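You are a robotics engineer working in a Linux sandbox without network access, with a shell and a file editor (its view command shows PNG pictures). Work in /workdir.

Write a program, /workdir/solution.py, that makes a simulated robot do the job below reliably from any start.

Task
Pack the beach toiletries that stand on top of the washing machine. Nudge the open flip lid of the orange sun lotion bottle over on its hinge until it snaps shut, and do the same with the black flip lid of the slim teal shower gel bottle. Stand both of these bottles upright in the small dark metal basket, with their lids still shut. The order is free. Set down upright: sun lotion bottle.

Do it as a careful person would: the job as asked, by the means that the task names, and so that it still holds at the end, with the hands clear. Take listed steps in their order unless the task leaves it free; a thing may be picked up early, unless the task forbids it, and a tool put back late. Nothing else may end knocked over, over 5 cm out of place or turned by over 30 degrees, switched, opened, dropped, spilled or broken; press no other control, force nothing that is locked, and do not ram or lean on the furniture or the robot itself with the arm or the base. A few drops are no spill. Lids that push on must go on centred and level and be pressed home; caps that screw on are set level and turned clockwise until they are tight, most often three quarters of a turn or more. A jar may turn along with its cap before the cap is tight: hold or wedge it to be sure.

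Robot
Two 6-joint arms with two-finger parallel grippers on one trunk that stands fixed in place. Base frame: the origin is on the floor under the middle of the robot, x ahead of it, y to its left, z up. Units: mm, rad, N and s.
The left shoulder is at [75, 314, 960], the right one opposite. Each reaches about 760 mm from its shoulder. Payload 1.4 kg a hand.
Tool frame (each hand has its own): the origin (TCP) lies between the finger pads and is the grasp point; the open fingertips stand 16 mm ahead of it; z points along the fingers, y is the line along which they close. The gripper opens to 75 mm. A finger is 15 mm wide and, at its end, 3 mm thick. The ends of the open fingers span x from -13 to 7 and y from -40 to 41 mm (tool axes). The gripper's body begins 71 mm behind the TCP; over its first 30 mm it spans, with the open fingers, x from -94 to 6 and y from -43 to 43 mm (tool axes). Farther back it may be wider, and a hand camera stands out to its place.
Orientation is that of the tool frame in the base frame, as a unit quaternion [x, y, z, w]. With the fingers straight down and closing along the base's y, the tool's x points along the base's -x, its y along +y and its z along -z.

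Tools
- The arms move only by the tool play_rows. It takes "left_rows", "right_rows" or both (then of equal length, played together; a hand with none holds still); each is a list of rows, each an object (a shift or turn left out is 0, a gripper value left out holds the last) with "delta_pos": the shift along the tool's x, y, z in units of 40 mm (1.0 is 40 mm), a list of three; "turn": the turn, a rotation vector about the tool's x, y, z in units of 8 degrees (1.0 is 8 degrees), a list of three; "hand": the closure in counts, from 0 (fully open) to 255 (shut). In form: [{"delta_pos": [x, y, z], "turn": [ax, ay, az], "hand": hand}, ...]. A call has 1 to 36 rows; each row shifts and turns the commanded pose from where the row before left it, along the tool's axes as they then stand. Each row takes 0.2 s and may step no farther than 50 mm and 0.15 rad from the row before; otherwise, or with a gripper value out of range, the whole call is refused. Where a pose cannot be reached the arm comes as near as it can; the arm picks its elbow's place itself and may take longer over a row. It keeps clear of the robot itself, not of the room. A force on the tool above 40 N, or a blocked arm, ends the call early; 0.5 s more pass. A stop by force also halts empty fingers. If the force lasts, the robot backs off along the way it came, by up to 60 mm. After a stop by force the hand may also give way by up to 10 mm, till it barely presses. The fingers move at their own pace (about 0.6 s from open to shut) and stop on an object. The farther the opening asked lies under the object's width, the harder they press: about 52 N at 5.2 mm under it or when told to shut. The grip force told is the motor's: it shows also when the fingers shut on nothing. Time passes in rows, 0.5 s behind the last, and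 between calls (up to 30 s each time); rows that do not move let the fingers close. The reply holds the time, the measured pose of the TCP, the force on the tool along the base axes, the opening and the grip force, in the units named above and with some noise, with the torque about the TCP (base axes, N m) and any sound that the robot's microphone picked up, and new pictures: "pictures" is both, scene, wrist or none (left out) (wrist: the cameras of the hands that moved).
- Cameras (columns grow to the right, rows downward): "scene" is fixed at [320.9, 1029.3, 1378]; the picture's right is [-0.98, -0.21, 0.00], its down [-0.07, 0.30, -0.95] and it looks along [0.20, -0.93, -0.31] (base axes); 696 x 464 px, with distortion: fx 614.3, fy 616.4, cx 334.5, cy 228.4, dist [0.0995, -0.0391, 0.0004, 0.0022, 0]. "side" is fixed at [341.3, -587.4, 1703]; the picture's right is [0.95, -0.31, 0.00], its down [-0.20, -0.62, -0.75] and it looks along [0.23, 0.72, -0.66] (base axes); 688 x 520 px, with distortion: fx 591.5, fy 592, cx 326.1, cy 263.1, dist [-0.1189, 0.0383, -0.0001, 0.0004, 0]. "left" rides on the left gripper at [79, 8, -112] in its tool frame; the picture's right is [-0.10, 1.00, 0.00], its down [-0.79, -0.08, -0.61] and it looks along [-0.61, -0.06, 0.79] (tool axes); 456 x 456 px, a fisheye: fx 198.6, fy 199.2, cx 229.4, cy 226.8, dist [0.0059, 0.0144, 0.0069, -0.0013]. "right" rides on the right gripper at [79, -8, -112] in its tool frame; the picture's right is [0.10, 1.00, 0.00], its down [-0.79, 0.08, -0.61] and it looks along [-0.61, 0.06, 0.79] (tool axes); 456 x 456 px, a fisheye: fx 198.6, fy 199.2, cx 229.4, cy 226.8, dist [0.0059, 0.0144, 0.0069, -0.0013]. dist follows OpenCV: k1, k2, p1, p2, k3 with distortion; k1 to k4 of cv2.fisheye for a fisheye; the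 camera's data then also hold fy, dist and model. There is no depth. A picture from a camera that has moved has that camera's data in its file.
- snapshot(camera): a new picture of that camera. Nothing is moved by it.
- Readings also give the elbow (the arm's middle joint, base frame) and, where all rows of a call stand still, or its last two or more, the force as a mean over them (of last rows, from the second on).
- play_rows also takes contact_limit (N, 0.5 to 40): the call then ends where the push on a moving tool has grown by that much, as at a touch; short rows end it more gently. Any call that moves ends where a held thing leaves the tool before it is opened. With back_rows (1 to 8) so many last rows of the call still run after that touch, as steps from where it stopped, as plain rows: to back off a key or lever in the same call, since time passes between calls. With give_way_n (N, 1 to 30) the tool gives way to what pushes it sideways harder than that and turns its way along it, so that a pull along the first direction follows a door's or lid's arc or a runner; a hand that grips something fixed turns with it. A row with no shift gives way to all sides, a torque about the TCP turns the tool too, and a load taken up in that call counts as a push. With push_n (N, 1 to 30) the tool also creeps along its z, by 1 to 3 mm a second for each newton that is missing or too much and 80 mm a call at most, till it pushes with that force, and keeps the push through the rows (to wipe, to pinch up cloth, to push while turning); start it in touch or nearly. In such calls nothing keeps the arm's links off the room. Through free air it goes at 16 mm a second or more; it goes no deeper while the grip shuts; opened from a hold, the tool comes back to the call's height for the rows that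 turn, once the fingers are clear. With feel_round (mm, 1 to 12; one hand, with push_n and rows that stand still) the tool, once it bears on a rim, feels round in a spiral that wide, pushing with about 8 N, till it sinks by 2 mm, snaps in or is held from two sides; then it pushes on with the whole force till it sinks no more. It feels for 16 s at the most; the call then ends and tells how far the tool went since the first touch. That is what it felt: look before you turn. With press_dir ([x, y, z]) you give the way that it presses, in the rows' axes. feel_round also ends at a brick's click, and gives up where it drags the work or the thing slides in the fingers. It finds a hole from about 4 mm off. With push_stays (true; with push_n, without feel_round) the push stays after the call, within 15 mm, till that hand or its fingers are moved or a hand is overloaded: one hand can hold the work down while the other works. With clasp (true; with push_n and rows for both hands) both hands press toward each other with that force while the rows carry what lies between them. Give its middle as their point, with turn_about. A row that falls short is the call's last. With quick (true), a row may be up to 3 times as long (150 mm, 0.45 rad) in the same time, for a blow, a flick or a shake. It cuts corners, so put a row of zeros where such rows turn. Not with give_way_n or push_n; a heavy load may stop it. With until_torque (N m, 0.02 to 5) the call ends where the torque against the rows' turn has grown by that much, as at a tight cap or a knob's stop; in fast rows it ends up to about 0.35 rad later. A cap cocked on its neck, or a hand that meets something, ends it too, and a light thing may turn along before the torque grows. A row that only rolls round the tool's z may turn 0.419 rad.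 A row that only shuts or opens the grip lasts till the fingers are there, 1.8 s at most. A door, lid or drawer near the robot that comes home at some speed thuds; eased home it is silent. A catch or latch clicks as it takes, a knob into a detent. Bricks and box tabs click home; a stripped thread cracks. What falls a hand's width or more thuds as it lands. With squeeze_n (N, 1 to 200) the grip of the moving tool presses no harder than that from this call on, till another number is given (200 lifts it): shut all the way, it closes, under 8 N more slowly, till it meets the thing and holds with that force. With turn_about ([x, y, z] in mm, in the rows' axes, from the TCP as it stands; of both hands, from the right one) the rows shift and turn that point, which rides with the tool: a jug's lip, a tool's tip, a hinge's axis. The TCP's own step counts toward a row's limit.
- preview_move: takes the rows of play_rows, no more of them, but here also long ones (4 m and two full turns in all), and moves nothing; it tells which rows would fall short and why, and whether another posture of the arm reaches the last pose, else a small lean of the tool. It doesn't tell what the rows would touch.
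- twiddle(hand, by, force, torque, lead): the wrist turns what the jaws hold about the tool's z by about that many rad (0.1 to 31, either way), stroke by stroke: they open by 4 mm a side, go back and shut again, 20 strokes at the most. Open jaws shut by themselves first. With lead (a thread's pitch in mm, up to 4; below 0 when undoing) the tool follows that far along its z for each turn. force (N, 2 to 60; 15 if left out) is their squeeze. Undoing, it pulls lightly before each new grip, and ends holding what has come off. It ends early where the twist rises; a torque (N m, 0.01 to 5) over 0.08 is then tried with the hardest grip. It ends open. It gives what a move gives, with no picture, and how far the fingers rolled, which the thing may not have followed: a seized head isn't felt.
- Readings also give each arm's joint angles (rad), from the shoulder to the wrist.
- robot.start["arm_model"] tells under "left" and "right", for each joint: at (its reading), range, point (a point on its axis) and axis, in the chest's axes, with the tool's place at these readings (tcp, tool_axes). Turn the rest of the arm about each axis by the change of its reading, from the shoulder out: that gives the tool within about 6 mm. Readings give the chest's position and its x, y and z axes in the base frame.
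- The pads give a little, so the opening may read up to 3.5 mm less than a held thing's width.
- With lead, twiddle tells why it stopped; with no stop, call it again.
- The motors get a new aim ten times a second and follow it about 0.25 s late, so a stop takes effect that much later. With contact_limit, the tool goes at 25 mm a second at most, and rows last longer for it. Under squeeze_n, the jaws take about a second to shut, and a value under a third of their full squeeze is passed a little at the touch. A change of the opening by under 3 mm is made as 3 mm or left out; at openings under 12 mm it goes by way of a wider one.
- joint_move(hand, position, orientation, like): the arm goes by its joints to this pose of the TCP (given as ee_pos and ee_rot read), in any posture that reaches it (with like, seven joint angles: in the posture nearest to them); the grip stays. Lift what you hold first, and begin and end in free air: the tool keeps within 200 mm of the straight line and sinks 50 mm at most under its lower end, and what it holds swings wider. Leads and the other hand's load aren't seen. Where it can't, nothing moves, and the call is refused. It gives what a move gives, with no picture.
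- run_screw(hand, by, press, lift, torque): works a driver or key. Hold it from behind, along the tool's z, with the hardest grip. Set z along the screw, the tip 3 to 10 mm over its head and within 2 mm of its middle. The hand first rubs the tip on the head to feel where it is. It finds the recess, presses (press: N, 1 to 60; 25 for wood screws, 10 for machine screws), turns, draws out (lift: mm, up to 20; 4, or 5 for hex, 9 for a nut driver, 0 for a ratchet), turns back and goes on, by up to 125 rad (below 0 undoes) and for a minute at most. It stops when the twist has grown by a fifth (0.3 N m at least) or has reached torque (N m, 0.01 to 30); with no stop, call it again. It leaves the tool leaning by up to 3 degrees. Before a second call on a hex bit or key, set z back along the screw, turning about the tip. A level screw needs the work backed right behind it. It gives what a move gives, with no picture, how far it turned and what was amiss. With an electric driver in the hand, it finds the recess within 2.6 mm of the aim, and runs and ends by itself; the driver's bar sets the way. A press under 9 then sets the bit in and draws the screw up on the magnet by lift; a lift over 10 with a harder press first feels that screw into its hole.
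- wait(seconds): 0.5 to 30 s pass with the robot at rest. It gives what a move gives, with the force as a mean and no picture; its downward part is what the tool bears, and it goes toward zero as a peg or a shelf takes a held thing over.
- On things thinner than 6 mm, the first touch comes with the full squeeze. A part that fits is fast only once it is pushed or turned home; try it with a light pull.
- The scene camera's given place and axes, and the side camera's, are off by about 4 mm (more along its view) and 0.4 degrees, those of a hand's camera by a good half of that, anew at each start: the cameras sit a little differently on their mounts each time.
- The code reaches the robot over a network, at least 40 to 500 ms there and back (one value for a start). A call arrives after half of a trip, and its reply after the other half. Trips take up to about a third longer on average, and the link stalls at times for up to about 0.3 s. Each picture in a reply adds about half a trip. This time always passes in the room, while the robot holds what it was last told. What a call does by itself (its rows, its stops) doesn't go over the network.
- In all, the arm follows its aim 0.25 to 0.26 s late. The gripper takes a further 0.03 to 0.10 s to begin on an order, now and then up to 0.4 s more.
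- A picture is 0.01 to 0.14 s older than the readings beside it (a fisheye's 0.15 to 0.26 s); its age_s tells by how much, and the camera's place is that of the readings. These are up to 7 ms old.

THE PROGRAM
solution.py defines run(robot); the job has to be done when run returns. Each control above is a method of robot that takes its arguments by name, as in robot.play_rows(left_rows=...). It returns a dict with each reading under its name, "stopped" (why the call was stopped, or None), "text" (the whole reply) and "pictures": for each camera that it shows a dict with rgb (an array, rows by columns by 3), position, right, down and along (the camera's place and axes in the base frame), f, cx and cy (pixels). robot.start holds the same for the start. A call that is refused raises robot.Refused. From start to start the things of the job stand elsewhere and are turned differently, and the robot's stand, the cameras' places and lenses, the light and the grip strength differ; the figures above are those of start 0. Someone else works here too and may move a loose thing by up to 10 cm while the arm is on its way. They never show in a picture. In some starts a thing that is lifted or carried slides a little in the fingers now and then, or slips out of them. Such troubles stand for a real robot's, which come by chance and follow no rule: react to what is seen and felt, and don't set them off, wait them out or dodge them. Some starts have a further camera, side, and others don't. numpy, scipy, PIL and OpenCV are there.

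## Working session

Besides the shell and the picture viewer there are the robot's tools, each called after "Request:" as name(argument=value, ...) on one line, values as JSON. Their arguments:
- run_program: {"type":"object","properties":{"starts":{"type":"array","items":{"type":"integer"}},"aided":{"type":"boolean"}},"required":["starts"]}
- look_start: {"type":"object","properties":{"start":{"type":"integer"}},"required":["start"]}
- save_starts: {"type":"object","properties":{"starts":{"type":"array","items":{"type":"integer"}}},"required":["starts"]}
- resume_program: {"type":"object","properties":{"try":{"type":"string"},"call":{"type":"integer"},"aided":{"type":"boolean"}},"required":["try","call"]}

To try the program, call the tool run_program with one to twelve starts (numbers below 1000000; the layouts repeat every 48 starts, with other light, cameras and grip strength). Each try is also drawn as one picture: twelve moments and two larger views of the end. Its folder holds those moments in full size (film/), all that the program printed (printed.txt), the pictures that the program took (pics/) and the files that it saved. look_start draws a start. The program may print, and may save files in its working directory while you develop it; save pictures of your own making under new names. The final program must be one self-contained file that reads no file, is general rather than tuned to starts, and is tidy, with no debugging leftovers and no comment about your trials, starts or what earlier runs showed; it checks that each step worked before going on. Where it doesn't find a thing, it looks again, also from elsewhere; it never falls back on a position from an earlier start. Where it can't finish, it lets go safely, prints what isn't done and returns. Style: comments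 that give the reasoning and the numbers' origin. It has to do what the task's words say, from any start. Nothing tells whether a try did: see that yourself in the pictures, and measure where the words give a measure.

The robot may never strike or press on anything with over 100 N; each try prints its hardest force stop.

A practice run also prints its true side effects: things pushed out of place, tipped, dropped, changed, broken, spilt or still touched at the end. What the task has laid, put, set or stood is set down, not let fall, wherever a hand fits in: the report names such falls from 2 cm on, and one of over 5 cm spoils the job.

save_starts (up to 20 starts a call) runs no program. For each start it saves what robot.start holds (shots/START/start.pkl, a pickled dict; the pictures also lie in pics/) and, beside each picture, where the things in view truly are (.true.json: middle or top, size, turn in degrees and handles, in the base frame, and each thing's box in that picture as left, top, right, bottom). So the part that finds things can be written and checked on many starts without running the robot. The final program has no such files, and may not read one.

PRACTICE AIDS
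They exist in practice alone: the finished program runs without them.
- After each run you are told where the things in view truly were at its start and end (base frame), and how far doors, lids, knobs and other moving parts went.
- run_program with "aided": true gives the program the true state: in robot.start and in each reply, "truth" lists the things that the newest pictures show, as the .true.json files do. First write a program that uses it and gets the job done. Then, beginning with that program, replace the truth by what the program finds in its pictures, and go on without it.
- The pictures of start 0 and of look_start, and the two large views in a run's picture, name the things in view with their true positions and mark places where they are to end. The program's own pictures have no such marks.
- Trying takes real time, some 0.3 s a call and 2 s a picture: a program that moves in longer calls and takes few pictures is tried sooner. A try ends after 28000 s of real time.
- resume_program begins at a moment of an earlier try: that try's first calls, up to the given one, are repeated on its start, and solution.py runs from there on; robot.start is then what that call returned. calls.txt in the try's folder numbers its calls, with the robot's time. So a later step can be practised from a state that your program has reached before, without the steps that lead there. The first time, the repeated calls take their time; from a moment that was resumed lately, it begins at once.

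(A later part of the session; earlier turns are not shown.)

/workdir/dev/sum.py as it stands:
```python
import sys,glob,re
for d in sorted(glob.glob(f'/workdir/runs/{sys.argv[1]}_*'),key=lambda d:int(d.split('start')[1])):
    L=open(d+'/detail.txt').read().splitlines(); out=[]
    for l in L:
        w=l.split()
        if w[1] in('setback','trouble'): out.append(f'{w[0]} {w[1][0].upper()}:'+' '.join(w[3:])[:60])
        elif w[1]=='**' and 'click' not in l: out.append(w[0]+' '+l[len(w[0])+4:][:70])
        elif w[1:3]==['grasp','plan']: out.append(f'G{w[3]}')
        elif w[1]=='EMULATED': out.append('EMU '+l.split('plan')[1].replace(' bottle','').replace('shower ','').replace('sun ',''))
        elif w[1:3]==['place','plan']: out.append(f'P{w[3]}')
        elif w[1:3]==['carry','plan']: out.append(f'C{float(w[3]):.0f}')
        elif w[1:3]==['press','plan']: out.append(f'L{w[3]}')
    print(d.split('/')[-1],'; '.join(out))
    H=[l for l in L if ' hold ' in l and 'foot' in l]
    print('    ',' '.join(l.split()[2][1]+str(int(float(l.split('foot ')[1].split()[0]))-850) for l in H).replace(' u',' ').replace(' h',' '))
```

Request:
run_program(starts=[96,97,98,99,102,103,104,105], aided=true)

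```text
start 96: the program ran to its end; ended at 455 s after 337 calls; force stops 0; side effects: none; picture: runs/030_start96/film.png
truly, at the start (base frame, mm): orange sun lotion bottle flip lid middle [593.0, 368.0, 1016.0], turned to 80.0 degrees (shut 0.0, open 150.0); teal shower gel bottle flip lid middle [674.0, -169.0, 1036.0], turned to 80.0 degrees (shut 0.0, open 150.0); sun lotion bottle middle [593.0, 353.0, 926.0], turned 2.0 degrees; top basket top [673.0, 124.0, 854.0], turned -166.0 degrees; shower gel bottle middle [667.0, -182.0, 936.0], turned -28.0 degrees; washing machine start button middle [544.0, -175.0, 760.0], slid to -0.0 (shut 0.0, open 2.0); tumble dryer water tank middle [598.0, -362.0, 768.0], slid to 0.0 (shut 0.0, open 200.0); tumble dryer program dial middle [516.0, -545.0, 776.0], turned to 0.0 degrees (shut 0.0, open 315.0); washing machine power button middle [544.0, -70.0, 760.0], slid to -0.0 (shut 0.0, open 2.0); washing machine program dial middle [536.0, 85.0, 776.0], turned to 0.0 degrees (shut 0.0, open 315.0); tumble dryer power button middle [524.0, -700.0, 760.0], slid to -0.0 (shut 0.0, open 2.0)
truly, at the end (base frame, mm): orange sun lotion bottle flip lid middle [694.0, 187.0, 1010.0], turned to -0.0 degrees (shut 0.0, open 150.0); teal shower gel bottle flip lid middle [670.0, 75.0, 1030.0], turned to -0.0 degrees (shut 0.0, open 150.0); sun lotion bottle middle [694.0, 187.0, 930.0], turned -11.0 degrees; top basket top [673.0, 124.0, 854.0], turned -166.0 degrees; shower gel bottle middle [670.0, 75.0, 940.0], turned 30.0 degrees; wire basket middle [673.0, 124.0, 902.0], turned -166.0 degrees; washing machine start button middle [544.0, -175.0, 760.0], slid to -0.0 (shut 0.0, open 2.0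); washing machine program dial middle [536.0, 85.0, 776.0], turned to 0.0 degrees (shut 0.0, open 315.0); washing machine soap drawer middle [627.0, 266.0, 770.0], slid to 0.0 (shut 0.0, open 200.0); tumble dryer water tank middle [598.0, -362.0, 768.0], slid to 0.0 (shut 0.0, open 200.0); laundry liquid bottle cap middle [830.0, 250.0, 1043.0], turned -90.0 degrees; washing machine power button middle [544.0, -70.0, 760.0], slid to -0.0 (shut 0.0, open 2.0)
truly, parts that move: orange sun lotion bottle flip lid turns from 0 (shut) to 150 (open) degrees: 80 at the start, -0 to 80 on the way, -0 at the end; teal shower gel bottle flip lid turns from 0 (shut) to 150 (open) degrees: 80 at the start, -0 to 80 on the way, -0 at the end; washing machine start button slides from 0 (shut) to 2 (open) mm: -0 at the start, -0 to -0 on the way, -0 at the end; tumble dryer water tank slides from 0 (shut) to 200 (open) mm: 0 at the start, 0 to 0 on the way, 0 at the end; tumble dryer program dial turns from 0 (shut) to 315 (open) degrees: 0 at the start, 0 to 0 on the way, 0 at the end; washing machine power button slides from 0 (shut) to 2 (open) mm: -0 at the start, -0 to -0 on the way, -0 at the end; washing machine program dial turns from 0 (shut) to 315 (open) degrees: 0 at the start, 0 to 0 on the way, 0 at the end; tumble dryer power button slides from 0 (shut) to 2 (open) mm: -0 at the start, -0 to -0 on the way, -0 at the end
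EMULATED ('shut_lid', 'sun lotion bottle') sun lotion bottle [68.  8.]
Setback: the sun lotion bottle is not where it was.
EMULATED ('shut_lid', 'shower gel bottle') shower gel bottle [17. 60.]
Setback: the shower gel bottle is not where it was.
EMULATED ('pack', 'sun lotion bottle') basket [ 27. -23.]
Setback: the basket is not where it was.
Done: both bottles stand shut in the basket.

start 97: the program ran to its end; ended at 573 s after 379 calls; force stops 0; side effects: sun lotion bottle tipped; sun lotion bottle was dropped, not set down; sun lotion bottle was let fall 5 cm into its place; picture: runs/030_start97/film.png
truly, at the start (base frame, mm): orange sun lotion bottle flip lid middle [507.0, 200.0, 1016.0], turned to 80.0 degrees (shut 0.0, open 150.0); teal shower gel bottle flip lid middle [627.0, -284.0, 1036.0], turned to 80.0 degrees (shut 0.0, open 150.0); sun lotion bottle middle [521.0, 198.0, 926.0], turned 82.0 degrees; top basket top [603.0, -1.0, 854.0], turned 171.0 degrees; shower gel bottle middle [613.0, -286.0, 936.0], turned -81.0 degrees; washing machine start button middle [494.0, -275.0, 760.0], slid to -0.0 (shut 0.0, open 2.0); washing machine power button middle [494.0, -170.0, 760.0], slid to -0.0 (shut 0.0, open 2.0); tumble dryer water tank middle [548.0, -462.0, 768.0], slid to 0.0 (shut 0.0, open 200.0); washing machine soap drawer middle [577.0, 166.0, 770.0], slid to 0.0 (shut 0.0, open 200.0); washing machine program dial middle [486.0, -15.0, 776.0], turned to 0.0 degrees (shut 0.0, open 315.0); wire basket middle [603.0, -1.0, 902.0], turned 171.0 degrees; tumble dryer program dial middle [466.0, -645.0, 776.0], turned to 0.0 degrees (shut 0.0, open 315.0); laundry liquid bottle middle [780.0, 150.0, 950.0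], turned -90.0 degrees; laundry liquid bottle cap middle [780.0, 150.0, 1043.0], turned -90.0 degrees
truly, at the end (base frame, mm): orange sun lotion bottle flip lid middle [526.0, 312.0, 864.0], turned to 0.0 degrees (shut 0.0, open 150.0); teal shower gel bottle flip lid middle [630.0, -49.0, 1030.0], turned to -0.0 degrees (shut 0.0, open 150.0); sun lotion bottle middle [553.0, 236.0, 867.0], turned 20.0 degrees; top basket top [603.0, -1.0, 854.0], turned 171.0 degrees; shower gel bottle middle [630.0, -49.0, 940.0], turned 16.0 degrees; washing machine start button middle [494.0, -275.0, 760.0], slid to -0.0 (shut 0.0, open 2.0); washing machine power button middle [494.0, -170.0, 760.0], slid to -0.0 (shut 0.0, open 2.0); laundry liquid bottle cap middle [780.0, 150.0, 1043.0], turned -90.0 degrees; washing machine soap drawer middle [577.0, 166.0, 770.0], slid to 0.0 (shut 0.0, open 200.0); wire basket middle [603.0, -1.0, 902.0], turned 171.0 degrees; tumble dryer water tank middle [548.0, -462.0, 768.0], slid to 0.0 (shut 0.0, open 200.0); washing machine program dial middle [486.0, -15.0, 776.0], turned to 0.0 degrees (shut 0.0, open 315.0); laundry liquid bottle middle [780.0, 150.0, 950.0], turned -90.0 degrees
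truly, parts that move: orange sun lotion bottle flip lid turns from 0 (shut) to 150 (open) degrees: 80 at the start, -0 to 80 on the way, 0 at the end; teal shower gel bottle flip lid turns from 0 (shut) to 150 (open) degrees: 80 at the start, -0 to 80 on the way, -0 at the end; washing machine start button slides from 0 (shut) to 2 (open) mm: -0 at the start, -0 to -0 on the way, -0 at the end; washing machine power button slides from 0 (shut) to 2 (open) mm: -0 at the start, -0 to -0 on the way, -0 at the end; tumble dryer water tank slides from 0 (shut) to 200 (open) mm: 0 at the start, 0 to 0 on the way, 0 at the end; washing machine soap drawer slides from 0 (shut) to 200 (open) mm: 0 at the start, 0 to 0 on the way, 0 at the end; washing machine program dial turns from 0 (shut) to 315 (open) degrees: 0 at the start, 0 to 0 on the way, 0 at the end; tumble dryer program dial turns from 0 (shut) to 315 (open) degrees: 0 at the start, 0 to 0 on the way, 0 at the end
EMULATED ('shut_lid', 'sun lotion bottle') sun lotion bottle [  9. -61.]
Setback: the sun lotion bottle is not where it was.
EMULATED ('shut_lid', 'shower gel bottle') shower gel bottle [30. 50.]
Setback: the shower gel bottle is not where it was.
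EMULATED ('pack', 'sun lotion bottle') sun lotion bottle [-81. -27.]
Setback: the sun lotion bottle is not where it was.
Setback: the left arm was stopped in row 1 (left hand): the held thing left the tool.
EMULATED ('pack', 'shower gel bottle') shower gel bottle [-33. -28.]
Setback: the shower gel bottle is not where it was.
Not done: the sun lotion bottle does not stand in the basket.

start 98: the program ran to its end; ended at 425 s after 360 calls; force stops 0; side effects: none; picture: runs/030_start98/film.png
truly, at the start (base frame, mm): orange sun lotion bottle flip lid middle [684.0, 334.0, 1016.0], turned to 80.0 degrees (shut 0.0, open 150.0); teal shower gel bottle flip lid middle [571.0, -141.0, 1036.0], turned to 80.0 degrees (shut 0.0, open 150.0); sun lotion bottle middle [682.0, 348.0, 926.0], turned -174.0 degrees; top basket top [592.0, 96.0, 854.0], turned -143.0 degrees; shower gel bottle middle [584.0, -135.0, 936.0], turned 113.0 degrees; washing machine start button middle [494.0, -175.0, 760.0], slid to -0.0 (shut 0.0, open 2.0); tumble dryer water tank middle [548.0, -362.0, 768.0], slid to 0.0 (shut 0.0, open 200.0); washing machine soap drawer middle [577.0, 266.0, 770.0], slid to 0.0 (shut 0.0, open 200.0); washing machine program dial middle [486.0, 85.0, 776.0], turned to 0.0 degrees (shut 0.0, open 315.0); tumble dryer program dial middle [466.0, -545.0, 776.0], turned to 0.0 degrees (shut 0.0, open 315.0); washing machine power button middle [494.0, -70.0, 760.0], slid to -0.0 (shut 0.0, open 2.0); wire basket middle [592.0, 96.0, 902.0], turned -143.0 degrees; laundry liquid bottle middle [780.0, 250.0, 950.0], turned -90.0 degrees; laundry liquid bottle cap middle [780.0, 250.0, 1043.0], turned -90.0 degrees; t-shirt middle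 [767.0, -504.0, 880.0], its own corners [[713.0, -349.0, 858.0], [829.0, -342.0, 855.0], [685.0, -449.0, 856.0], [851.0, -446.0, 861.0]], 26% lying open; tumble dryer power button middle [474.0, -700.0, 760.0], slid to -0.0 (shut 0.0, open 2.0)
truly, at the end (base frame, mm): orange sun lotion bottle flip lid middle [586.0, 163.0, 1010.0], turned to -0.0 degrees (shut 0.0, open 150.0); teal shower gel bottle flip lid middle [620.0, 70.0, 1030.0], turned to -0.0 degrees (shut 0.0, open 150.0); sun lotion bottle middle [586.0, 163.0, 930.0], turned -148.0 degrees; top basket top [592.0, 96.0, 854.0], turned -143.0 degrees; shower gel bottle middle [620.0, 70.0, 940.0], turned -148.0 degrees; wire basket middle [592.0, 96.0, 902.0], turned -143.0 degrees; washing machine start button middle [494.0, -175.0, 760.0], slid to -0.0 (shut 0.0, open 2.0); laundry liquid bottle cap middle [780.0, 250.0, 1043.0], turned -90.0 degrees; tumble dryer water tank middle [548.0, -362.0, 768.0], slid to 0.0 (shut 0.0, open 200.0); washing machine program dial middle [486.0, 85.0, 776.0], turned to 0.0 degrees (shut 0.0, open 315.0); washing machine soap drawer middle [577.0, 266.0, 770.0], slid to 0.0 (shut 0.0, open 200.0); fabric conditioner bottle cap middle [780.0, 110.0, 1043.0], turned -90.0 degrees; washing machine power button middle [494.0, -70.0, 760.0], slid to -0.0 (shut 0.0, open 2.0); laundry liquid bottle middle [780.0, 250.0, 950.0], turned -90.0 degrees
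truly, parts that move: orange sun lotion bottle flip lid turns from 0 (shut) to 150 (open) degrees: 80 at the start, -0 to 80 on the way, -0 at the end; teal shower gel bottle flip lid turns from 0 (shut) to 150 (open) degrees: 80 at the start, -0 to 80 on the way, -0 at the end; washing machine start button slides from 0 (shut) to 2 (open) mm: -0 at the start, -0 to -0 on the way, -0 at the end; tumble dryer water tank slides from 0 (shut) to 200 (open) mm: 0 at the start, 0 to 0 on the way, 0 at the end; washing machine soap drawer slides from 0 (shut) to 200 (open) mm: 0 at the start, 0 to 0 on the way, 0 at the end; washing machine program dial turns from 0 (shut) to 315 (open) degrees: 0 at the start, 0 to 0 on the way, 0 at the end; tumble dryer program dial turns from 0 (shut) to 315 (open) degrees: 0 at the start, 0 to 0 on the way, 0 at the end; washing machine power button slides from 0 (shut) to 2 (open) mm: -0 at the start, -0 to -0 on the way, -0 at the end
EMULATED ('shut_lid', 'sun lotion bottle') sun lotion bottle [11. 30.]
Setback: the sun lotion bottle is not where it was.
EMULATED ('shut_lid', 'shower gel bottle') shower gel bottle [25. 84.]
Setback: the shower gel bottle is not where it was.
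EMULATED ('pack', 'sun lotion bottle') sun lotion bottle [40. 86.]
Setback: the sun lotion bottle is not where it was.
Done: both bottles stand shut in the basket.

start 99: the program ran to its end; ended at 418 s after 343 calls; force stops 1, the hardest at 40 N; side effects: none; picture: runs/030_start99/film.png
truly, at the start (base frame, mm): orange sun lotion bottle flip lid middle [549.0, 301.0, 1016.0], turned to 80.0 degrees (shut 0.0, open 150.0); teal shower gel bottle flip lid middle [531.0, -118.0, 1036.0], turned to 80.0 degrees (shut 0.0, open 150.0); sun lotion bottle middle [562.0, 295.0, 926.0], turned 67.0 degrees; top basket top [587.0, 99.0, 854.0], turned 112.0 degrees; shower gel bottle middle [517.0, -117.0, 936.0], turned -93.0 degrees; tumble dryer water tank middle [548.0, -362.0, 768.0], slid to 0.0 (shut 0.0, open 200.0); washing machine start button middle [494.0, -175.0, 760.0], slid to -0.0 (shut 0.0, open 2.0); tumble dryer program dial middle [466.0, -545.0, 776.0], turned to 0.0 degrees (shut 0.0, open 315.0); washing machine power button middle [494.0, -70.0, 760.0], slid to -0.0 (shut 0.0, open 2.0); washing machine soap drawer middle [577.0, 266.0, 770.0], slid to 0.0 (shut 0.0, open 200.0); washing machine program dial middle [486.0, 85.0, 776.0], turned to 0.0 degrees (shut 0.0, open 315.0); wire basket middle [587.0, 99.0, 902.0], turned 112.0 degrees; t-shirt middle [767.0, -504.0, 880.0], its own corners [[713.0, -349.0, 858.0], [829.0, -342.0, 855.0], [685.0, -449.0, 856.0], [851.0, -446.0, 861.0]], 26% lying open; tumble dryer power button middle [474.0, -700.0, 760.0], slid to -0.0 (shut 0.0, open 2.0)
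truly, at the end (base frame, mm): orange sun lotion bottle flip lid middle [637.0, 145.0, 1010.0], turned to -0.0 degrees (shut 0.0, open 150.0); teal shower gel bottle flip lid middle [563.0, 82.0, 1030.0], turned to -0.0 degrees (shut 0.0, open 150.0); sun lotion bottle middle [637.0, 145.0, 930.0], turned -39.0 degrees; top basket top [587.0, 99.0, 854.0], turned 112.0 degrees; shower gel bottle middle [564.0, 82.0, 940.0], turned -89.0 degrees; wire basket middle [587.0, 99.0, 902.0], turned 112.0 degrees; laundry liquid bottle cap middle [780.0, 250.0, 1043.0], turned -90.0 degrees; washing machine start button middle [494.0, -175.0, 760.0], slid to -0.0 (shut 0.0, open 2.0); tumble dryer water tank middle [548.0, -362.0, 768.0], slid to 0.0 (shut 0.0, open 200.0); washing machine soap drawer middle [577.0, 266.0, 770.0], slid to 0.0 (shut 0.0, open 200.0); washing machine program dial middle [486.0, 85.0, 776.0], turned to 0.0 degrees (shut 0.0, open 315.0); fabric conditioner bottle cap middle [780.0, 110.0, 1043.0], turned -90.0 degrees; washing machine power button middle [494.0, -70.0, 760.0], slid to -0.0 (shut 0.0, open 2.0); laundry liquid bottle middle [780.0, 250.0, 950.0], turned -90.0 degrees
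truly, parts that move: orange sun lotion bottle flip lid turns from 0 (shut) to 150 (open) degrees: 80 at the start, -0 to 80 on the way, -0 at the end; teal shower gel bottle flip lid turns from 0 (shut) to 150 (open) degrees: 80 at the start, -0 to 80 on the way, -0 at the end; tumble dryer water tank slides from 0 (shut) to 200 (open) mm: 0 at the start, 0 to 0 on the way, 0 at the end; washing machine start button slides from 0 (shut) to 2 (open) mm: -0 at the start, -0 to -0 on the way, -0 at the end; tumble dryer program dial turns from 0 (shut) to 315 (open) degrees: 0 at the start, 0 to 0 on the way, 0 at the end; washing machine power button slides from 0 (shut) to 2 (open) mm: -0 at the start, -0 to -0 on the way, -0 at the end; washing machine soap drawer slides from 0 (shut) to 200 (open) mm: 0 at the start, 0 to 0 on the way, 0 at the end; washing machine program dial turns from 0 (shut) to 315 (open) degrees: 0 at the start, 0 to 0 on the way, 0 at the end
EMULATED ('shut_lid', 'shower gel bottle') shower gel bottle [ 7. 69.]
Setback: the shower gel bottle is not where it was.
EMULATED ('pack', 'sun lotion bottle') basket [28. 38.]
Setback: the basket is not where it was.
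Done: both bottles stand shut in the basket.

start 102: the program ran to its end; ended at 445 s after 371 calls; force stops 0; side effects: none; picture: runs/030_start102/film.png
truly, at the start (base frame, mm): orange sun lotion bottle flip lid middle [680.0, 243.0, 1016.0], turned to 80.0 degrees (shut 0.0, open 150.0); teal shower gel bottle flip lid middle [685.0, -201.0, 1036.0], turned to 80.0 degrees (shut 0.0, open 150.0); sun lotion bottle middle [668.0, 235.0, 926.0], turned -55.0 degrees; top basket top [590.0, 47.0, 854.0], turned 73.0 degrees; shower gel bottle middle [693.0, -189.0, 936.0], turned 147.0 degrees; tumble dryer water tank middle [548.0, -362.0, 768.0], slid to 0.0 (shut 0.0, open 200.0); washing machine start button middle [494.0, -175.0, 760.0], slid to -0.0 (shut 0.0, open 2.0); washing machine soap drawer middle [577.0, 266.0, 770.0], slid to 0.0 (shut 0.0, open 200.0); washing machine program dial middle [486.0, 85.0, 776.0], turned to 0.0 degrees (shut 0.0, open 315.0); tumble dryer program dial middle [466.0, -545.0, 776.0], turned to 0.0 degrees (shut 0.0, open 315.0); washing machine power button middle [494.0, -70.0, 760.0], slid to -0.0 (shut 0.0, open 2.0); wire basket middle [590.0, 47.0, 902.0], turned 73.0 degrees; laundry liquid bottle middle [780.0, 250.0, 950.0], turned -90.0 degrees; laundry liquid bottle cap middle [780.0, 250.0, 1043.0], turned -90.0 degrees; t-shirt middle [767.0, -504.0, 880.0], its own corners [[713.0, -349.0, 858.0], [829.0, -342.0, 855.0], [685.0, -449.0, 856.0], [851.0, -446.0, 861.0]], 26% lying open; tumble dryer power button middle [474.0, -700.0, 760.0], slid to -0.0 (shut 0.0, open 2.0)
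truly, at the end (base frame, mm): orange sun lotion bottle flip lid middle [569.0, 60.0, 1010.0], turned to -0.0 degrees (shut 0.0, open 150.0); teal shower gel bottle flip lid middle [640.0, 4.0, 1030.0], turned to -0.0 degrees (shut 0.0, open 150.0); sun lotion bottle middle [569.0, 60.0, 930.0], turned -29.0 degrees; top basket top [590.0, 47.0, 854.0], turned 73.0 degrees; shower gel bottle middle [640.0, 4.0, 940.0], turned -132.0 degrees; wire basket middle [590.0, 47.0, 902.0], turned 73.0 degrees; laundry liquid bottle cap middle [780.0, 250.0, 1043.0], turned -90.0 degrees; washing machine soap drawer middle [577.0, 266.0, 770.0], slid to 0.0 (shut 0.0, open 200.0); washing machine program dial middle [486.0, 85.0, 776.0], turned to 0.0 degrees (shut 0.0, open 315.0); washing machine start button middle [494.0, -175.0, 760.0], slid to -0.0 (shut 0.0, open 2.0); fabric conditioner bottle cap middle [780.0, 110.0, 1043.0], turned -90.0 degrees; tumble dryer water tank middle [548.0, -362.0, 768.0], slid to 0.0 (shut 0.0, open 200.0); laundry liquid bottle middle [780.0, 250.0, 950.0], turned -90.0 degrees; washing machine power button middle [494.0, -70.0, 760.0], slid to -0.0 (shut 0.0, open 2.0); fabric conditioner bottle middle [780.0, 110.0, 950.0], turned -90.0 degrees
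truly, parts that move: orange sun lotion bottle flip lid turns from 0 (shut) to 150 (open) degrees: 80 at the start, -0 to 80 on the way, -0 at the end; teal shower gel bottle flip lid turns from 0 (shut) to 150 (open) degrees: 80 at the start, -0 to 80 on the way, -0 at the end; tumble dryer water tank slides from 0 (shut) to 200 (open) mm: 0 at the start, 0 to 0 on the way, 0 at the end; washing machine start button slides from 0 (shut) to 2 (open) mm: -0 at the start, -0 to -0 on the way, -0 at the end; washing machine soap drawer slides from 0 (shut) to 200 (open) mm: 0 at the start, 0 to 0 on the way, 0 at the end; washing machine program dial turns from 0 (shut) to 315 (open) degrees: 0 at the start, 0 to 0 on the way, 0 at the end; tumble dryer program dial turns from 0 (shut) to 315 (open) degrees: 0 at the start, 0 to 0 on the way, 0 at the end; washing machine power button slides from 0 (shut) to 2 (open) mm: -0 at the start, -0 to -0 on the way, -0 at the end
EMULATED ('shut_lid', 'sun lotion bottle') sun lotion bottle [18. 56.]
Setback: the sun lotion bottle is not where it was.
EMULATED ('shut_lid', 'shower gel bottle') shower gel bottle [ 2. 89.]
Setback: the shower gel bottle is not where it was.
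EMULATED ('pack', 'shower gel bottle') shower gel bottle [-2. 33.]
Setback: the shower gel bottle is not where it was.
EMULATED ('pack', 'sun lotion bottle') basket [ 52. -53.]
Setback: the basket is not where it was.
Done: both bottles stand shut in the basket.

start 103: the program ran to its end; ended at 474 s after 351 calls; force stops 0; side effects: none; picture: runs/030_start103/film.png
truly, at the start (base frame, mm): orange sun lotion bottle flip lid middle [614.0, 160.0, 1016.0], turned to 80.0 degrees (shut 0.0, open 150.0); teal shower gel bottle flip lid middle [620.0, -268.0, 1036.0], turned to 80.0 degrees (shut 0.0, open 150.0); sun lotion bottle middle [609.0, 174.0, 926.0], turned -161.0 degrees; top basket top [649.0, -31.0, 854.0], turned 32.0 degrees; shower gel bottle middle [622.0, -254.0, 936.0], turned 173.0 degrees; washing machine start button middle [544.0, -275.0, 760.0], slid to -0.0 (shut 0.0, open 2.0); washing machine power button middle [544.0, -170.0, 760.0], slid to -0.0 (shut 0.0, open 2.0); tumble dryer water tank middle [598.0, -462.0, 768.0], slid to 0.0 (shut 0.0, open 200.0); washing machine soap drawer middle [627.0, 166.0, 770.0], slid to 0.0 (shut 0.0, open 200.0); washing machine program dial middle [536.0, -15.0, 776.0], turned to 0.0 degrees (shut 0.0, open 315.0); wire basket middle [649.0, -31.0, 902.0], turned 32.0 degrees; tumble dryer program dial middle [516.0, -645.0, 776.0], turned to 0.0 degrees (shut 0.0, open 315.0)
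truly, at the end (base frame, mm): orange sun lotion bottle flip lid middle [641.0, -26.0, 1010.0], turned to -0.0 degrees (shut 0.0, open 150.0); teal shower gel bottle flip lid middle [659.0, -95.0, 1030.0], turned to -0.0 degrees (shut 0.0, open 150.0); sun lotion bottle middle [641.0, -26.0, 930.0], turned 148.0 degrees; top basket top [649.0, -31.0, 854.0], turned 32.0 degrees; shower gel bottle middle [659.0, -95.0, 940.0], turned -177.0 degrees; washing machine start button middle [544.0, -275.0, 760.0], slid to -0.0 (shut 0.0, open 2.0); washing machine power button middle [544.0, -170.0, 760.0], slid to -0.0 (shut 0.0, open 2.0); washing machine soap drawer middle [627.0, 166.0, 770.0], slid to 0.0 (shut 0.0, open 200.0); wire basket middle [650.0, -31.0, 902.0], turned 32.0 degrees
truly, parts that move: orange sun lotion bottle flip lid turns from 0 (shut) to 150 (open) degrees: 80 at the start, -0 to 80 on the way, -0 at the end; teal shower gel bottle flip lid turns from 0 (shut) to 150 (open) degrees: 80 at the start, -0 to 80 on the way, -0 at the end; washing machine start button slides from 0 (shut) to 2 (open) mm: -0 at the start, -0 to -0 on the way, -0 at the end; washing machine power button slides from 0 (shut) to 2 (open) mm: -0 at the start, -0 to -0 on the way, -0 at the end; tumble dryer water tank slides from 0 (shut) to 200 (open) mm: 0 at the start, 0 to 0 on the way, 0 at the end; washing machine soap drawer slides from 0 (shut) to 200 (open) mm: 0 at the start, 0 to 0 on the way, 0 at the end; washing machine program dial turns from 0 (shut) to 315 (open) degrees: 0 at the start, 0 to 0 on the way, 0 at the end; tumble dryer program dial turns from 0 (shut) to 315 (open) degrees: 0 at the start, 0 to 0 on the way, 0 at the end
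EMULATED ('shut_lid', 'sun lotion bottle') sun lotion bottle [-92.  -6.]
Setback: the sun lotion bottle is not where it was.
EMULATED ('pack', 'shower gel bottle') shower gel bottle [64. 10.]
Setback: the shower gel bottle is not where it was.
EMULATED ('pack', 'sun lotion bottle') basket [-27.  14.]
Done: both bottles stand shut in the basket.

start 104: the program ran to its end; ended at 425 s after 368 calls; force stops 0; side effects: none; picture: runs/030_start104/film.png
truly, at the start (base frame, mm): orange sun lotion bottle flip lid middle [669.0, 246.0, 1016.0], turned to 80.0 degrees (shut 0.0, open 150.0); teal shower gel bottle flip lid middle [713.0, -167.0, 1036.0], turned to 80.0 degrees (shut 0.0, open 150.0); sun lotion bottle middle [674.0, 232.0, 926.0], turned 21.0 degrees; top basket top [590.0, 16.0, 854.0], turned 97.0 degrees; shower gel bottle middle [700.0, -161.0, 936.0], turned -116.0 degrees; washing machine start button middle [494.0, -275.0, 760.0], slid to -0.0 (shut 0.0, open 2.0); washing machine power button middle [494.0, -170.0, 760.0], slid to -0.0 (shut 0.0, open 2.0); tumble dryer water tank middle [548.0, -462.0, 768.0], slid to 0.0 (shut 0.0, open 200.0); washing machine soap drawer middle [577.0, 166.0, 770.0], slid to 0.0 (shut 0.0, open 200.0); washing machine program dial middle [486.0, -15.0, 776.0], turned to 0.0 degrees (shut 0.0, open 315.0); wire basket middle [590.0, 16.0, 902.0], turned 97.0 degrees; tumble dryer program dial middle [466.0, -645.0, 776.0], turned to 0.0 degrees (shut 0.0, open 315.0); laundry liquid bottle middle [780.0, 150.0, 950.0], turned -90.0 degrees; laundry liquid bottle cap middle [780.0, 150.0, 1043.0], turned -90.0 degrees
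truly, at the end (base frame, mm): orange sun lotion bottle flip lid middle [562.0, 47.0, 1010.0], turned to -0.0 degrees (shut 0.0, open 150.0); teal shower gel bottle flip lid middle [547.0, -23.0, 1030.0], turned to -0.0 degrees (shut 0.0, open 150.0); sun lotion bottle middle [562.0, 47.0, 930.0], turned -15.0 degrees; top basket top [590.0, 16.0, 854.0], turned 97.0 degrees; shower gel bottle middle [547.0, -24.0, 940.0], turned -150.0 degrees; washing machine start button middle [494.0, -275.0, 760.0], slid to -0.0 (shut 0.0, open 2.0); washing machine power button middle [494.0, -170.0, 760.0], slid to -0.0 (shut 0.0, open 2.0); laundry liquid bottle cap middle [780.0, 150.0, 1043.0], turned -90.0 degrees; wire basket middle [590.0, 16.0, 902.0], turned 97.0 degrees; washing machine program dial middle [486.0, -15.0, 776.0], turned to 0.0 degrees (shut 0.0, open 315.0); tumble dryer water tank middle [548.0, -462.0, 768.0], slid to 0.0 (shut 0.0, open 200.0); washing machine soap drawer middle [577.0, 166.0, 770.0], slid to 0.0 (shut 0.0, open 200.0)
truly, parts that move: orange sun lotion bottle flip lid turns from 0 (shut) to 150 (open) degrees: 80 at the start, -0 to 80 on the way, -0 at the end; teal shower gel bottle flip lid turns from 0 (shut) to 150 (open) degrees: 80 at the start, -0 to 80.7 on the way, -0 at the end; washing machine start button slides from 0 (shut) to 2 (open) mm: -0 at the start, -0 to -0 on the way, -0 at the end; washing machine power button slides from 0 (shut) to 2 (open) mm: -0 at the start, -0 to -0 on the way, -0 at the end; tumble dryer water tank slides from 0 (shut) to 200 (open) mm: 0 at the start, 0 to 0 on the way, 0 at the end; washing machine soap drawer slides from 0 (shut) to 200 (open) mm: 0 at the start, 0 to 0 on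 the way, 0 at the end; washing machine program dial turns from 0 (shut) to 315 (open) degrees: 0 at the start, 0 to 0 on the way, 0 at the end; tumble dryer program dial turns from 0 (shut) to 315 (open) degrees: 0 at the start, 0 to 0 on the way, 0 at the end
EMULATED ('shut_lid', 'sun lotion bottle') sun lotion bottle [-19. -74.]
Setback: the sun lotion bottle is not where it was.
EMULATED ('shut_lid', 'shower gel bottle') shower gel bottle [ 1. 27.]
Setback: the shower gel bottle is not where it was.
EMULATED ('pack', 'sun lotion bottle') basket [-43.   9.]
Setback: the basket is not where it was.
EMULATED ('pack', 'shower gel bottle') shower gel bottle [ -4. -49.]
Setback: the shower gel bottle is not where it was.
Done: both bottles stand shut in the basket.

start 105: the program ran to its end; ended at 353 s after 340 calls; force stops 0; side effects: none; picture: runs/030_start105/film.png
truly, at the start (base frame, mm): orange sun lotion bottle flip lid middle [620.0, 327.0, 1016.0], turned to 80.0 degrees (shut 0.0, open 150.0); teal shower gel bottle flip lid middle [695.0, -119.0, 1036.0], turned to 80.0 degrees (shut 0.0, open 150.0); sun lotion bottle middle [630.0, 337.0, 926.0], turned 134.0 degrees; top basket top [595.0, 124.0, 854.0], turned -107.0 degrees; shower gel bottle middle [709.0, -123.0, 936.0], turned 73.0 degrees; tumble dryer water tank middle [548.0, -362.0, 768.0], slid to 0.0 (shut 0.0, open 200.0); washing machine start button middle [494.0, -175.0, 760.0], slid to -0.0 (shut 0.0, open 2.0); washing machine soap drawer middle [577.0, 266.0, 770.0], slid to 0.0 (shut 0.0, open 200.0); washing machine program dial middle [486.0, 85.0, 776.0], turned to 0.0 degrees (shut 0.0, open 315.0); wire basket middle [595.0, 124.0, 902.0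], turned -107.0 degrees; tumble dryer program dial middle [466.0, -545.0, 776.0], turned to 0.0 degrees (shut 0.0, open 315.0); washing machine power button middle [494.0, -70.0, 760.0], slid to -0.0 (shut 0.0, open 2.0); laundry liquid bottle middle [780.0, 250.0, 950.0], turned -90.0 degrees; t-shirt middle [767.0, -504.0, 880.0], its own corners [[713.0, -349.0, 858.0], [829.0, -342.0, 855.0], [685.0, -449.0, 856.0], [851.0, -446.0, 861.0]], 26% lying open; laundry liquid bottle cap middle [780.0, 250.0, 1043.0], turned -90.0 degrees; tumble dryer power button middle [474.0, -700.0, 760.0], slid to -0.0 (shut 0.0, open 2.0)
truly, at the end (base frame, mm): orange sun lotion bottle flip lid middle [631.0, 150.0, 1010.0], turned to -0.0 degrees (shut 0.0, open 150.0); teal shower gel bottle flip lid middle [627.0, 87.0, 1030.0], turned to -0.0 degrees (shut 0.0, open 150.0); sun lotion bottle middle [631.0, 150.0, 930.0], turned 163.0 degrees; top basket top [595.0, 124.0, 854.0], turned -107.0 degrees; shower gel bottle middle [627.0, 87.0, 940.0], turned 115.0 degrees; wire basket middle [595.0, 124.0, 902.0], turned -107.0 degrees; washing machine start button middle [494.0, -175.0, 760.0], slid to -0.0 (shut 0.0, open 2.0); laundry liquid bottle cap middle [780.0, 250.0, 1043.0], turned -90.0 degrees; tumble dryer water tank middle [548.0, -362.0, 768.0], slid to 0.0 (shut 0.0, open 200.0); washing machine soap drawer middle [577.0, 266.0, 770.0], slid to 0.0 (shut 0.0, open 200.0); washing machine program dial middle [486.0, 85.0, 776.0], turned to 0.0 degrees (shut 0.0, open 315.0); fabric conditioner bottle cap middle [780.0, 110.0, 1043.0], turned -90.0 degrees; washing machine power button middle [494.0, -70.0, 760.0], slid to -0.0 (shut 0.0, open 2.0); laundry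 liquid bottle middle [780.0, 250.0, 950.0], turned -90.0 degrees
truly, parts that move: orange sun lotion bottle flip lid turns from 0 (shut) to 150 (open) degrees: 80 at the start, -0 to 80 on the way, -0 at the end; teal shower gel bottle flip lid turns from 0 (shut) to 150 (open) degrees: 80 at the start, -0 to 80 on the way, -0 at the end; tumble dryer water tank slides from 0 (shut) to 200 (open) mm: 0 at the start, 0 to 0 on the way, 0 at the end; washing machine start button slides from 0 (shut) to 2 (open) mm: -0 at the start, -0 to -0 on the way, -0 at the end; washing machine soap drawer slides from 0 (shut) to 200 (open) mm: 0 at the start, 0 to 0 on the way, 0 at the end; washing machine program dial turns from 0 (shut) to 315 (open) degrees: 0 at the start, 0 to 0 on the way, 0 at the end; tumble dryer program dial turns from 0 (shut) to 315 (open) degrees: 0 at the start, 0 to 0 on the way, 0 at the end; washing machine power button slides from 0 (shut) to 2 (open) mm: -0 at the start, -0 to -0 on the way, -0 at the end
EMULATED ('shut_lid', 'sun lotion bottle') sun lotion bottle [82.  6.]
Setback: the sun lotion bottle is not where it was.
EMULATED ('shut_lid', 'shower gel bottle') shower gel bottle [ 12. -62.]
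Setback: the shower gel bottle is not where it was.
EMULATED ('pack', 'shower gel bottle') shower gel bottle [57. -8.]
Setback: the shower gel bottle is not where it was.
Done: both bottles stand shut in the basket.
```

```bash
cd /workdir/dev; python3 sum.py 030; grep -n -B22 -A14 "held thing left" ../runs/030_start97/detail.txt | cut -c1-220 | head -90; grep -h erect ../runs/030_*/detail.txt | awk '{print $3}' | sort -n | tail -5
```

```text
030_start96 EMU  ('shut_lid', 'lotion') lotion [67.98, 8.4, -0.0]; L0.97; 13 S:the sun lotion bottle is not where it was; L1.0; EMU  ('shut_lid', 'gel') gel [16.69, 60.41, -0.0]; L0.93; 57 S:the shower gel bottle is not where it was; L1.0; EMU  ('pack', 'lotion') basket [27.01, -22.51, -0.0]; 110 S:the basket is not where it was; G0.77; P0.78; C14; G1.0; P1.00; C51
     u0 17 34 56 56 57 56 54 4 0 21 36 50 55 52 50 48 52 53 4
030_start97 EMU  ('shut_lid', 'lotion') lotion [9.05, -60.81, -0.0]; L0.96; 13 S:the sun lotion bottle is not where it was; L1.0; EMU  ('shut_lid', 'gel') gel [30.3, 50.27, -0.0]; L1.0; 60 S:the shower gel bottle is not where it was; L1.0; EMU  ('pack', 'lotion') lotion [-81.29, -26.55, -0.0]; G0.76; 113 S:the sun lotion bottle is not where it was; G0.76; P0.86; C14; 179  {'stopped in row 1 (left hand)': 'the held thing left the tool; the c; 179 T:the left arm was stopped in row 1 (left hand): the held thin; 186 S:the left arm was stopped in row 1 (left hand): the held thin; EMU  ('pack', 'gel') gel [-32.83, -28.16, -0.0]; G1.0; 217 S:the shower gel bottle is not where it was; G1.0; P1.00; C49
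     u0 20 12 44 47 0 20 48 46 41 44 44 38 43 4
030_start98 EMU  ('shut_lid', 'lotion') lotion [11.45, 30.44, -0.0]; L1.0; 14 S:the sun lotion bottle is not where it was; L0.88; 53  {'stopped in row 5 (left hand)': 'the arm was blocked (hand on someth; EMU  ('shut_lid', 'gel') gel [24.88, 83.72, -0.0]; L1.0; 69 S:the shower gel bottle is not where it was; L1.0; EMU  ('pack', 'lotion') lotion [40.15, 85.96, -0.0]; G0.78; 120 S:the sun lotion bottle is not where it was; G0.78; P0.76; C15; G0.95; 265  {'stopped in row 1 (right hand)': 'the held thing left the tool; the ; P1.00; C42
     u0 8 36 53 52 55 53 53 4 0 11 35 50 53 57 53 52 51 4
030_start99 L1.0; EMU  ('shut_lid', 'gel') gel [6.93, 68.74, -0.0]; L1.0; 52 S:the shower gel bottle is not where it was; L0.93; EMU  ('pack', 'lotion') basket [28.44, 38.1, -0.0]; 105 S:the basket is not where it was; G0.68; P0.71; C11; G1.0; P1.00; C33
     u0 11 40 48 52 53 50 54 4 0 13 35 53 51 51 52 4
030_start102 EMU  ('shut_lid', 'lotion') lotion [17.69, 55.73, -0.0]; L1.0; 13 S:the sun lotion bottle is not where it was; L0.95; EMU  ('shut_lid', 'gel') gel [2.28, 89.17, -0.0]; L0.98; 68 S:the shower gel bottle is not where it was; L0.9; EMU  ('pack', 'gel') gel [-2.01, 32.7, -0.0]; G0.97; 123 S:the shower gel bottle is not where it was; G0.95; P0.74; C13; EMU  ('pack', 'lotion') basket [52.12, -52.87, -0.0]; 254 S:the basket is not where it was; G1.0; P1.00; C26
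     h0 11 34 49 61 52 48 53 4 0 10 35 53 47 49 49 51 53 4
030_start103 EMU  ('shut_lid', 'lotion') lotion [-91.68, -6.48, -0.0]; L0.93; 13 S:the sun lotion bottle is not where it was; L1.0; 50  {'stopped in row 5 (left hand)': 'the arm was blocked (hand on someth; L1.0; EMU  ('pack', 'gel') gel [63.76, 9.97, -0.0]; G0.86; 112 S:the shower gel bottle is not where it was; G0.73; P0.74; C12; EMU  ('pack', 'lotion') basket [-26.92, 14.24, -0.0]; G1.0; P1.00; C28
     h0 19 11 39 70 52 52 45 54 4 0 24 13 42 51 50 47 44 49 41 3
030_start104 EMU  ('shut_lid', 'lotion') lotion [-19.36, -73.59, -0.0]; L1.0; 14 S:the sun lotion bottle is not where it was; L1.0; EMU  ('shut_lid', 'gel') gel [0.83, 26.56, -0.0]; L1.0; 62 S:the shower gel bottle is not where it was; L0.94; EMU  ('pack', 'lotion') basket [-42.62, 9.02, -0.0]; 115 S:the basket is not where it was; G1.0; P0.94; C17; EMU  ('pack', 'gel') gel [-4.26, -48.98, -0.0]; G0.93; 249 S:the shower gel bottle is not where it was; G0.99; P0.94; C29
     u0 10 41 54 59 55 56 56 54 52 3 0 9 35 48 53 54 54 52 4
030_start105 EMU  ('shut_lid', 'lotion') lotion [81.86, 5.92, -0.0]; L0.98; 13 S:the sun lotion bottle is not where it was; L1.0; EMU  ('shut_lid', 'gel') gel [11.84, -61.79, -0.0]; L0.97; 63 S:the shower gel bottle is not where it was; L0.96; G1.0; P1.00; C16; EMU  ('pack', 'gel') gel [56.66, -7.58, -0.0]; G0.77; 225 S:the shower gel bottle is not where it was; G0.79; P0.79; C13
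     u0 6 36 52 58 58 57 56 4 0 10 34 47 51 53 54 53 52 4
77-119 basket bas [615.0, -6.0, 850.0] sh [0.8, 0.91, 0.81] err [12.0, -5.0] yaw 0
78-119 survey sun [522.0, 195.0, 850.0] sh [0.56, 0.67, 0.53] err [1.0, -3.0, 0.0] yaw -4 lean 0.1 true tilt 0 foot 850.0 lid -0.0 lidm [[0.15, 0.07, 0.0], [0.14, 0.09, 0.13]]
79-119 erect 0.67 0.07
80-119 survey sho [614.0, -291.0, 851.0] sh [0.69, 0.51, 0.7] err [2.0, -5.0, 1.0] yaw 4 lean 0.1 true tilt 0 foot 850.0 lid -0.0 lidm [[0.22, 0.1, 0.22], [0.17, 0.17, 0.16]]
81-119 erect 0.51 0.18
82-121 travel 44.0 1
83-124 basket bas [598.0, -7.0, 856.0] sh [1.0] err [-5.0, -6.0] yaw 0
84-124 grasp plan 0.76 60.0 20
85-125 travel 50.35 1
86-128 observe sun [516.0, 192.0, 845.0] sh [0.9] err [-5.0, -6.0, -5.0] yaw -2 lean 0.1 true tilt 0 foot 850.0 lid -0.0 dbg7
87-132 observe sun [518.0, 192.0, 847.0] sh [0.9] err [-3.0, -6.0, -3.0] yaw -2 lean 0.0 true tilt 0 foot 850.0 lid -0.0 dbg8
88-141 observe sun [519.0, 193.0, 848.0] sh [0.9] err [-2.0, -5.0, -3.0] yaw -1 lean 0.0 true tilt 0 foot 850.0 lid -0.0 dbg9
89-148 watch [0.94] [0.94] 2.42
90-149 gripped 37.7
91-151 hold sun [522.0, 191.0, 849.0] sh [1.0, 0.93] err [-1.0, -4.0, -1.0] yaw -1 lean 0.2 true tilt 0 foot 850.0 lid -0.0 w37.7 g124 dbg10
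92-157 hold sun [527.0, 185.0, 870.0] sh [0.99, 0.93] err [-2.0, -6.0, -0.0] yaw -2 lean 0.9 true tilt 1 foot 870.0 lid -0.0 w37.7 g125 dbg11
93-162 hold sun [547.0, 172.0, 861.0] sh [0.99, 0.92] err [-2.0, -6.0, -1.0] yaw -1 lean 0.2 true tilt 0 foot 862.0 lid -0.0 w37.7 g125 dbg12
94-168 hold sun [546.0, 170.0, 893.0] sh [0.98, 0.93] err [-2.0, -6.0, -1.0] yaw -1 lean 0.2 true tilt 0 foot 894.0 lid -0.0 w37.4 g125 dbg13
95-169 place plan 0.86 [644.0, 49.0, 978.0] yaw -20
96-169 carry plan 13.77 [631.45, 173.11, 1026.42] [643.86, 48.96, 1026.42]
97-176 hold sun [581.0, 168.0, 901.0] sh [0.98, 0.94] err [-2.0, -4.0, 3.0] yaw -1 lean 1.3 true tilt 1 foot 897.0 lid -0.0 w37.4 g125 dbg14
98-178 watch [0.94] [0.94] 1.5
99:179 **  {'stopped in row 1 (left hand)': 'the held thing left the tool; the commanded pose is now the measured one'} stopped in row 1 (left hand): the held thing left the tool; the commanded pose is now the measured o
100:179 trouble plan the left arm was stopped in row 1 (left hand): the held thing left the tool
101:186 setback plan the left arm was stopped in row 1 (left hand): the held thing left the tool
102-186 travel 28.21 1
103-192 basket bas [606.0, -4.0, 849.0] sh [0.92, 0.89, 0.75] err [3.0, -3.0] yaw 0
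104-192 survey sun [537.0, 239.0, 851.0] sh [0.11, 0.12, 0.3] err [-16.0, 3.0, 59.0] yaw 85 lean 0.0 true tilt 92 foot 838.0 lid 0.0 lidm [[0.2, 0.12, 0.0], [0.23, 0.18, 0.06]]
105-192 survey sho [614.0, -290.0, 851.0] sh [0.63, 0.62, 0.64] err [2.0, -4.0, 1.0] yaw 5 lean 0.1 true tilt 0 foot 850.0 lid -0.0 lidm [[0.15, 0.16, 0.17], [0.19, 0.25, 0.17]]
106-192 erect 0.66 0.16
107-192 travel 174.28 1
108-193 travel 192.3 1
109-199 survey sun [560.0, 193.0, 850.0] sh [0.16, 0.14, 0.14] err [7.0, -43.0, 59.0] yaw 98 lean 0.0 true tilt 92 foot 838.0 lid 0.0 lidm [[0.23, 0.12, 0.02], [0.15, 0.19, 0.03]]
110-199 travel 177.8 1
111-200 travel 202.58 1
112-206 survey sun [529.0, 260.0, 851.0] sh [0.12, 0.08, 0.16] err [-24.0, 24.0, 60.0] yaw 74 lean 0.0 true tilt 92 foot 838.0 lid 0.0 lidm [[0.24, 0.15, 0.0], [0.22, 0.1, 0.08]]
113-206 travel 182.42 1
114-207 travel 191.07 1
115-208 EMULATED plan ('pack', 'shower gel bottle') shower gel bottle [-32.83, -28.16, -0.0]
1.07
1.13
1.15
1.16
1.39
```

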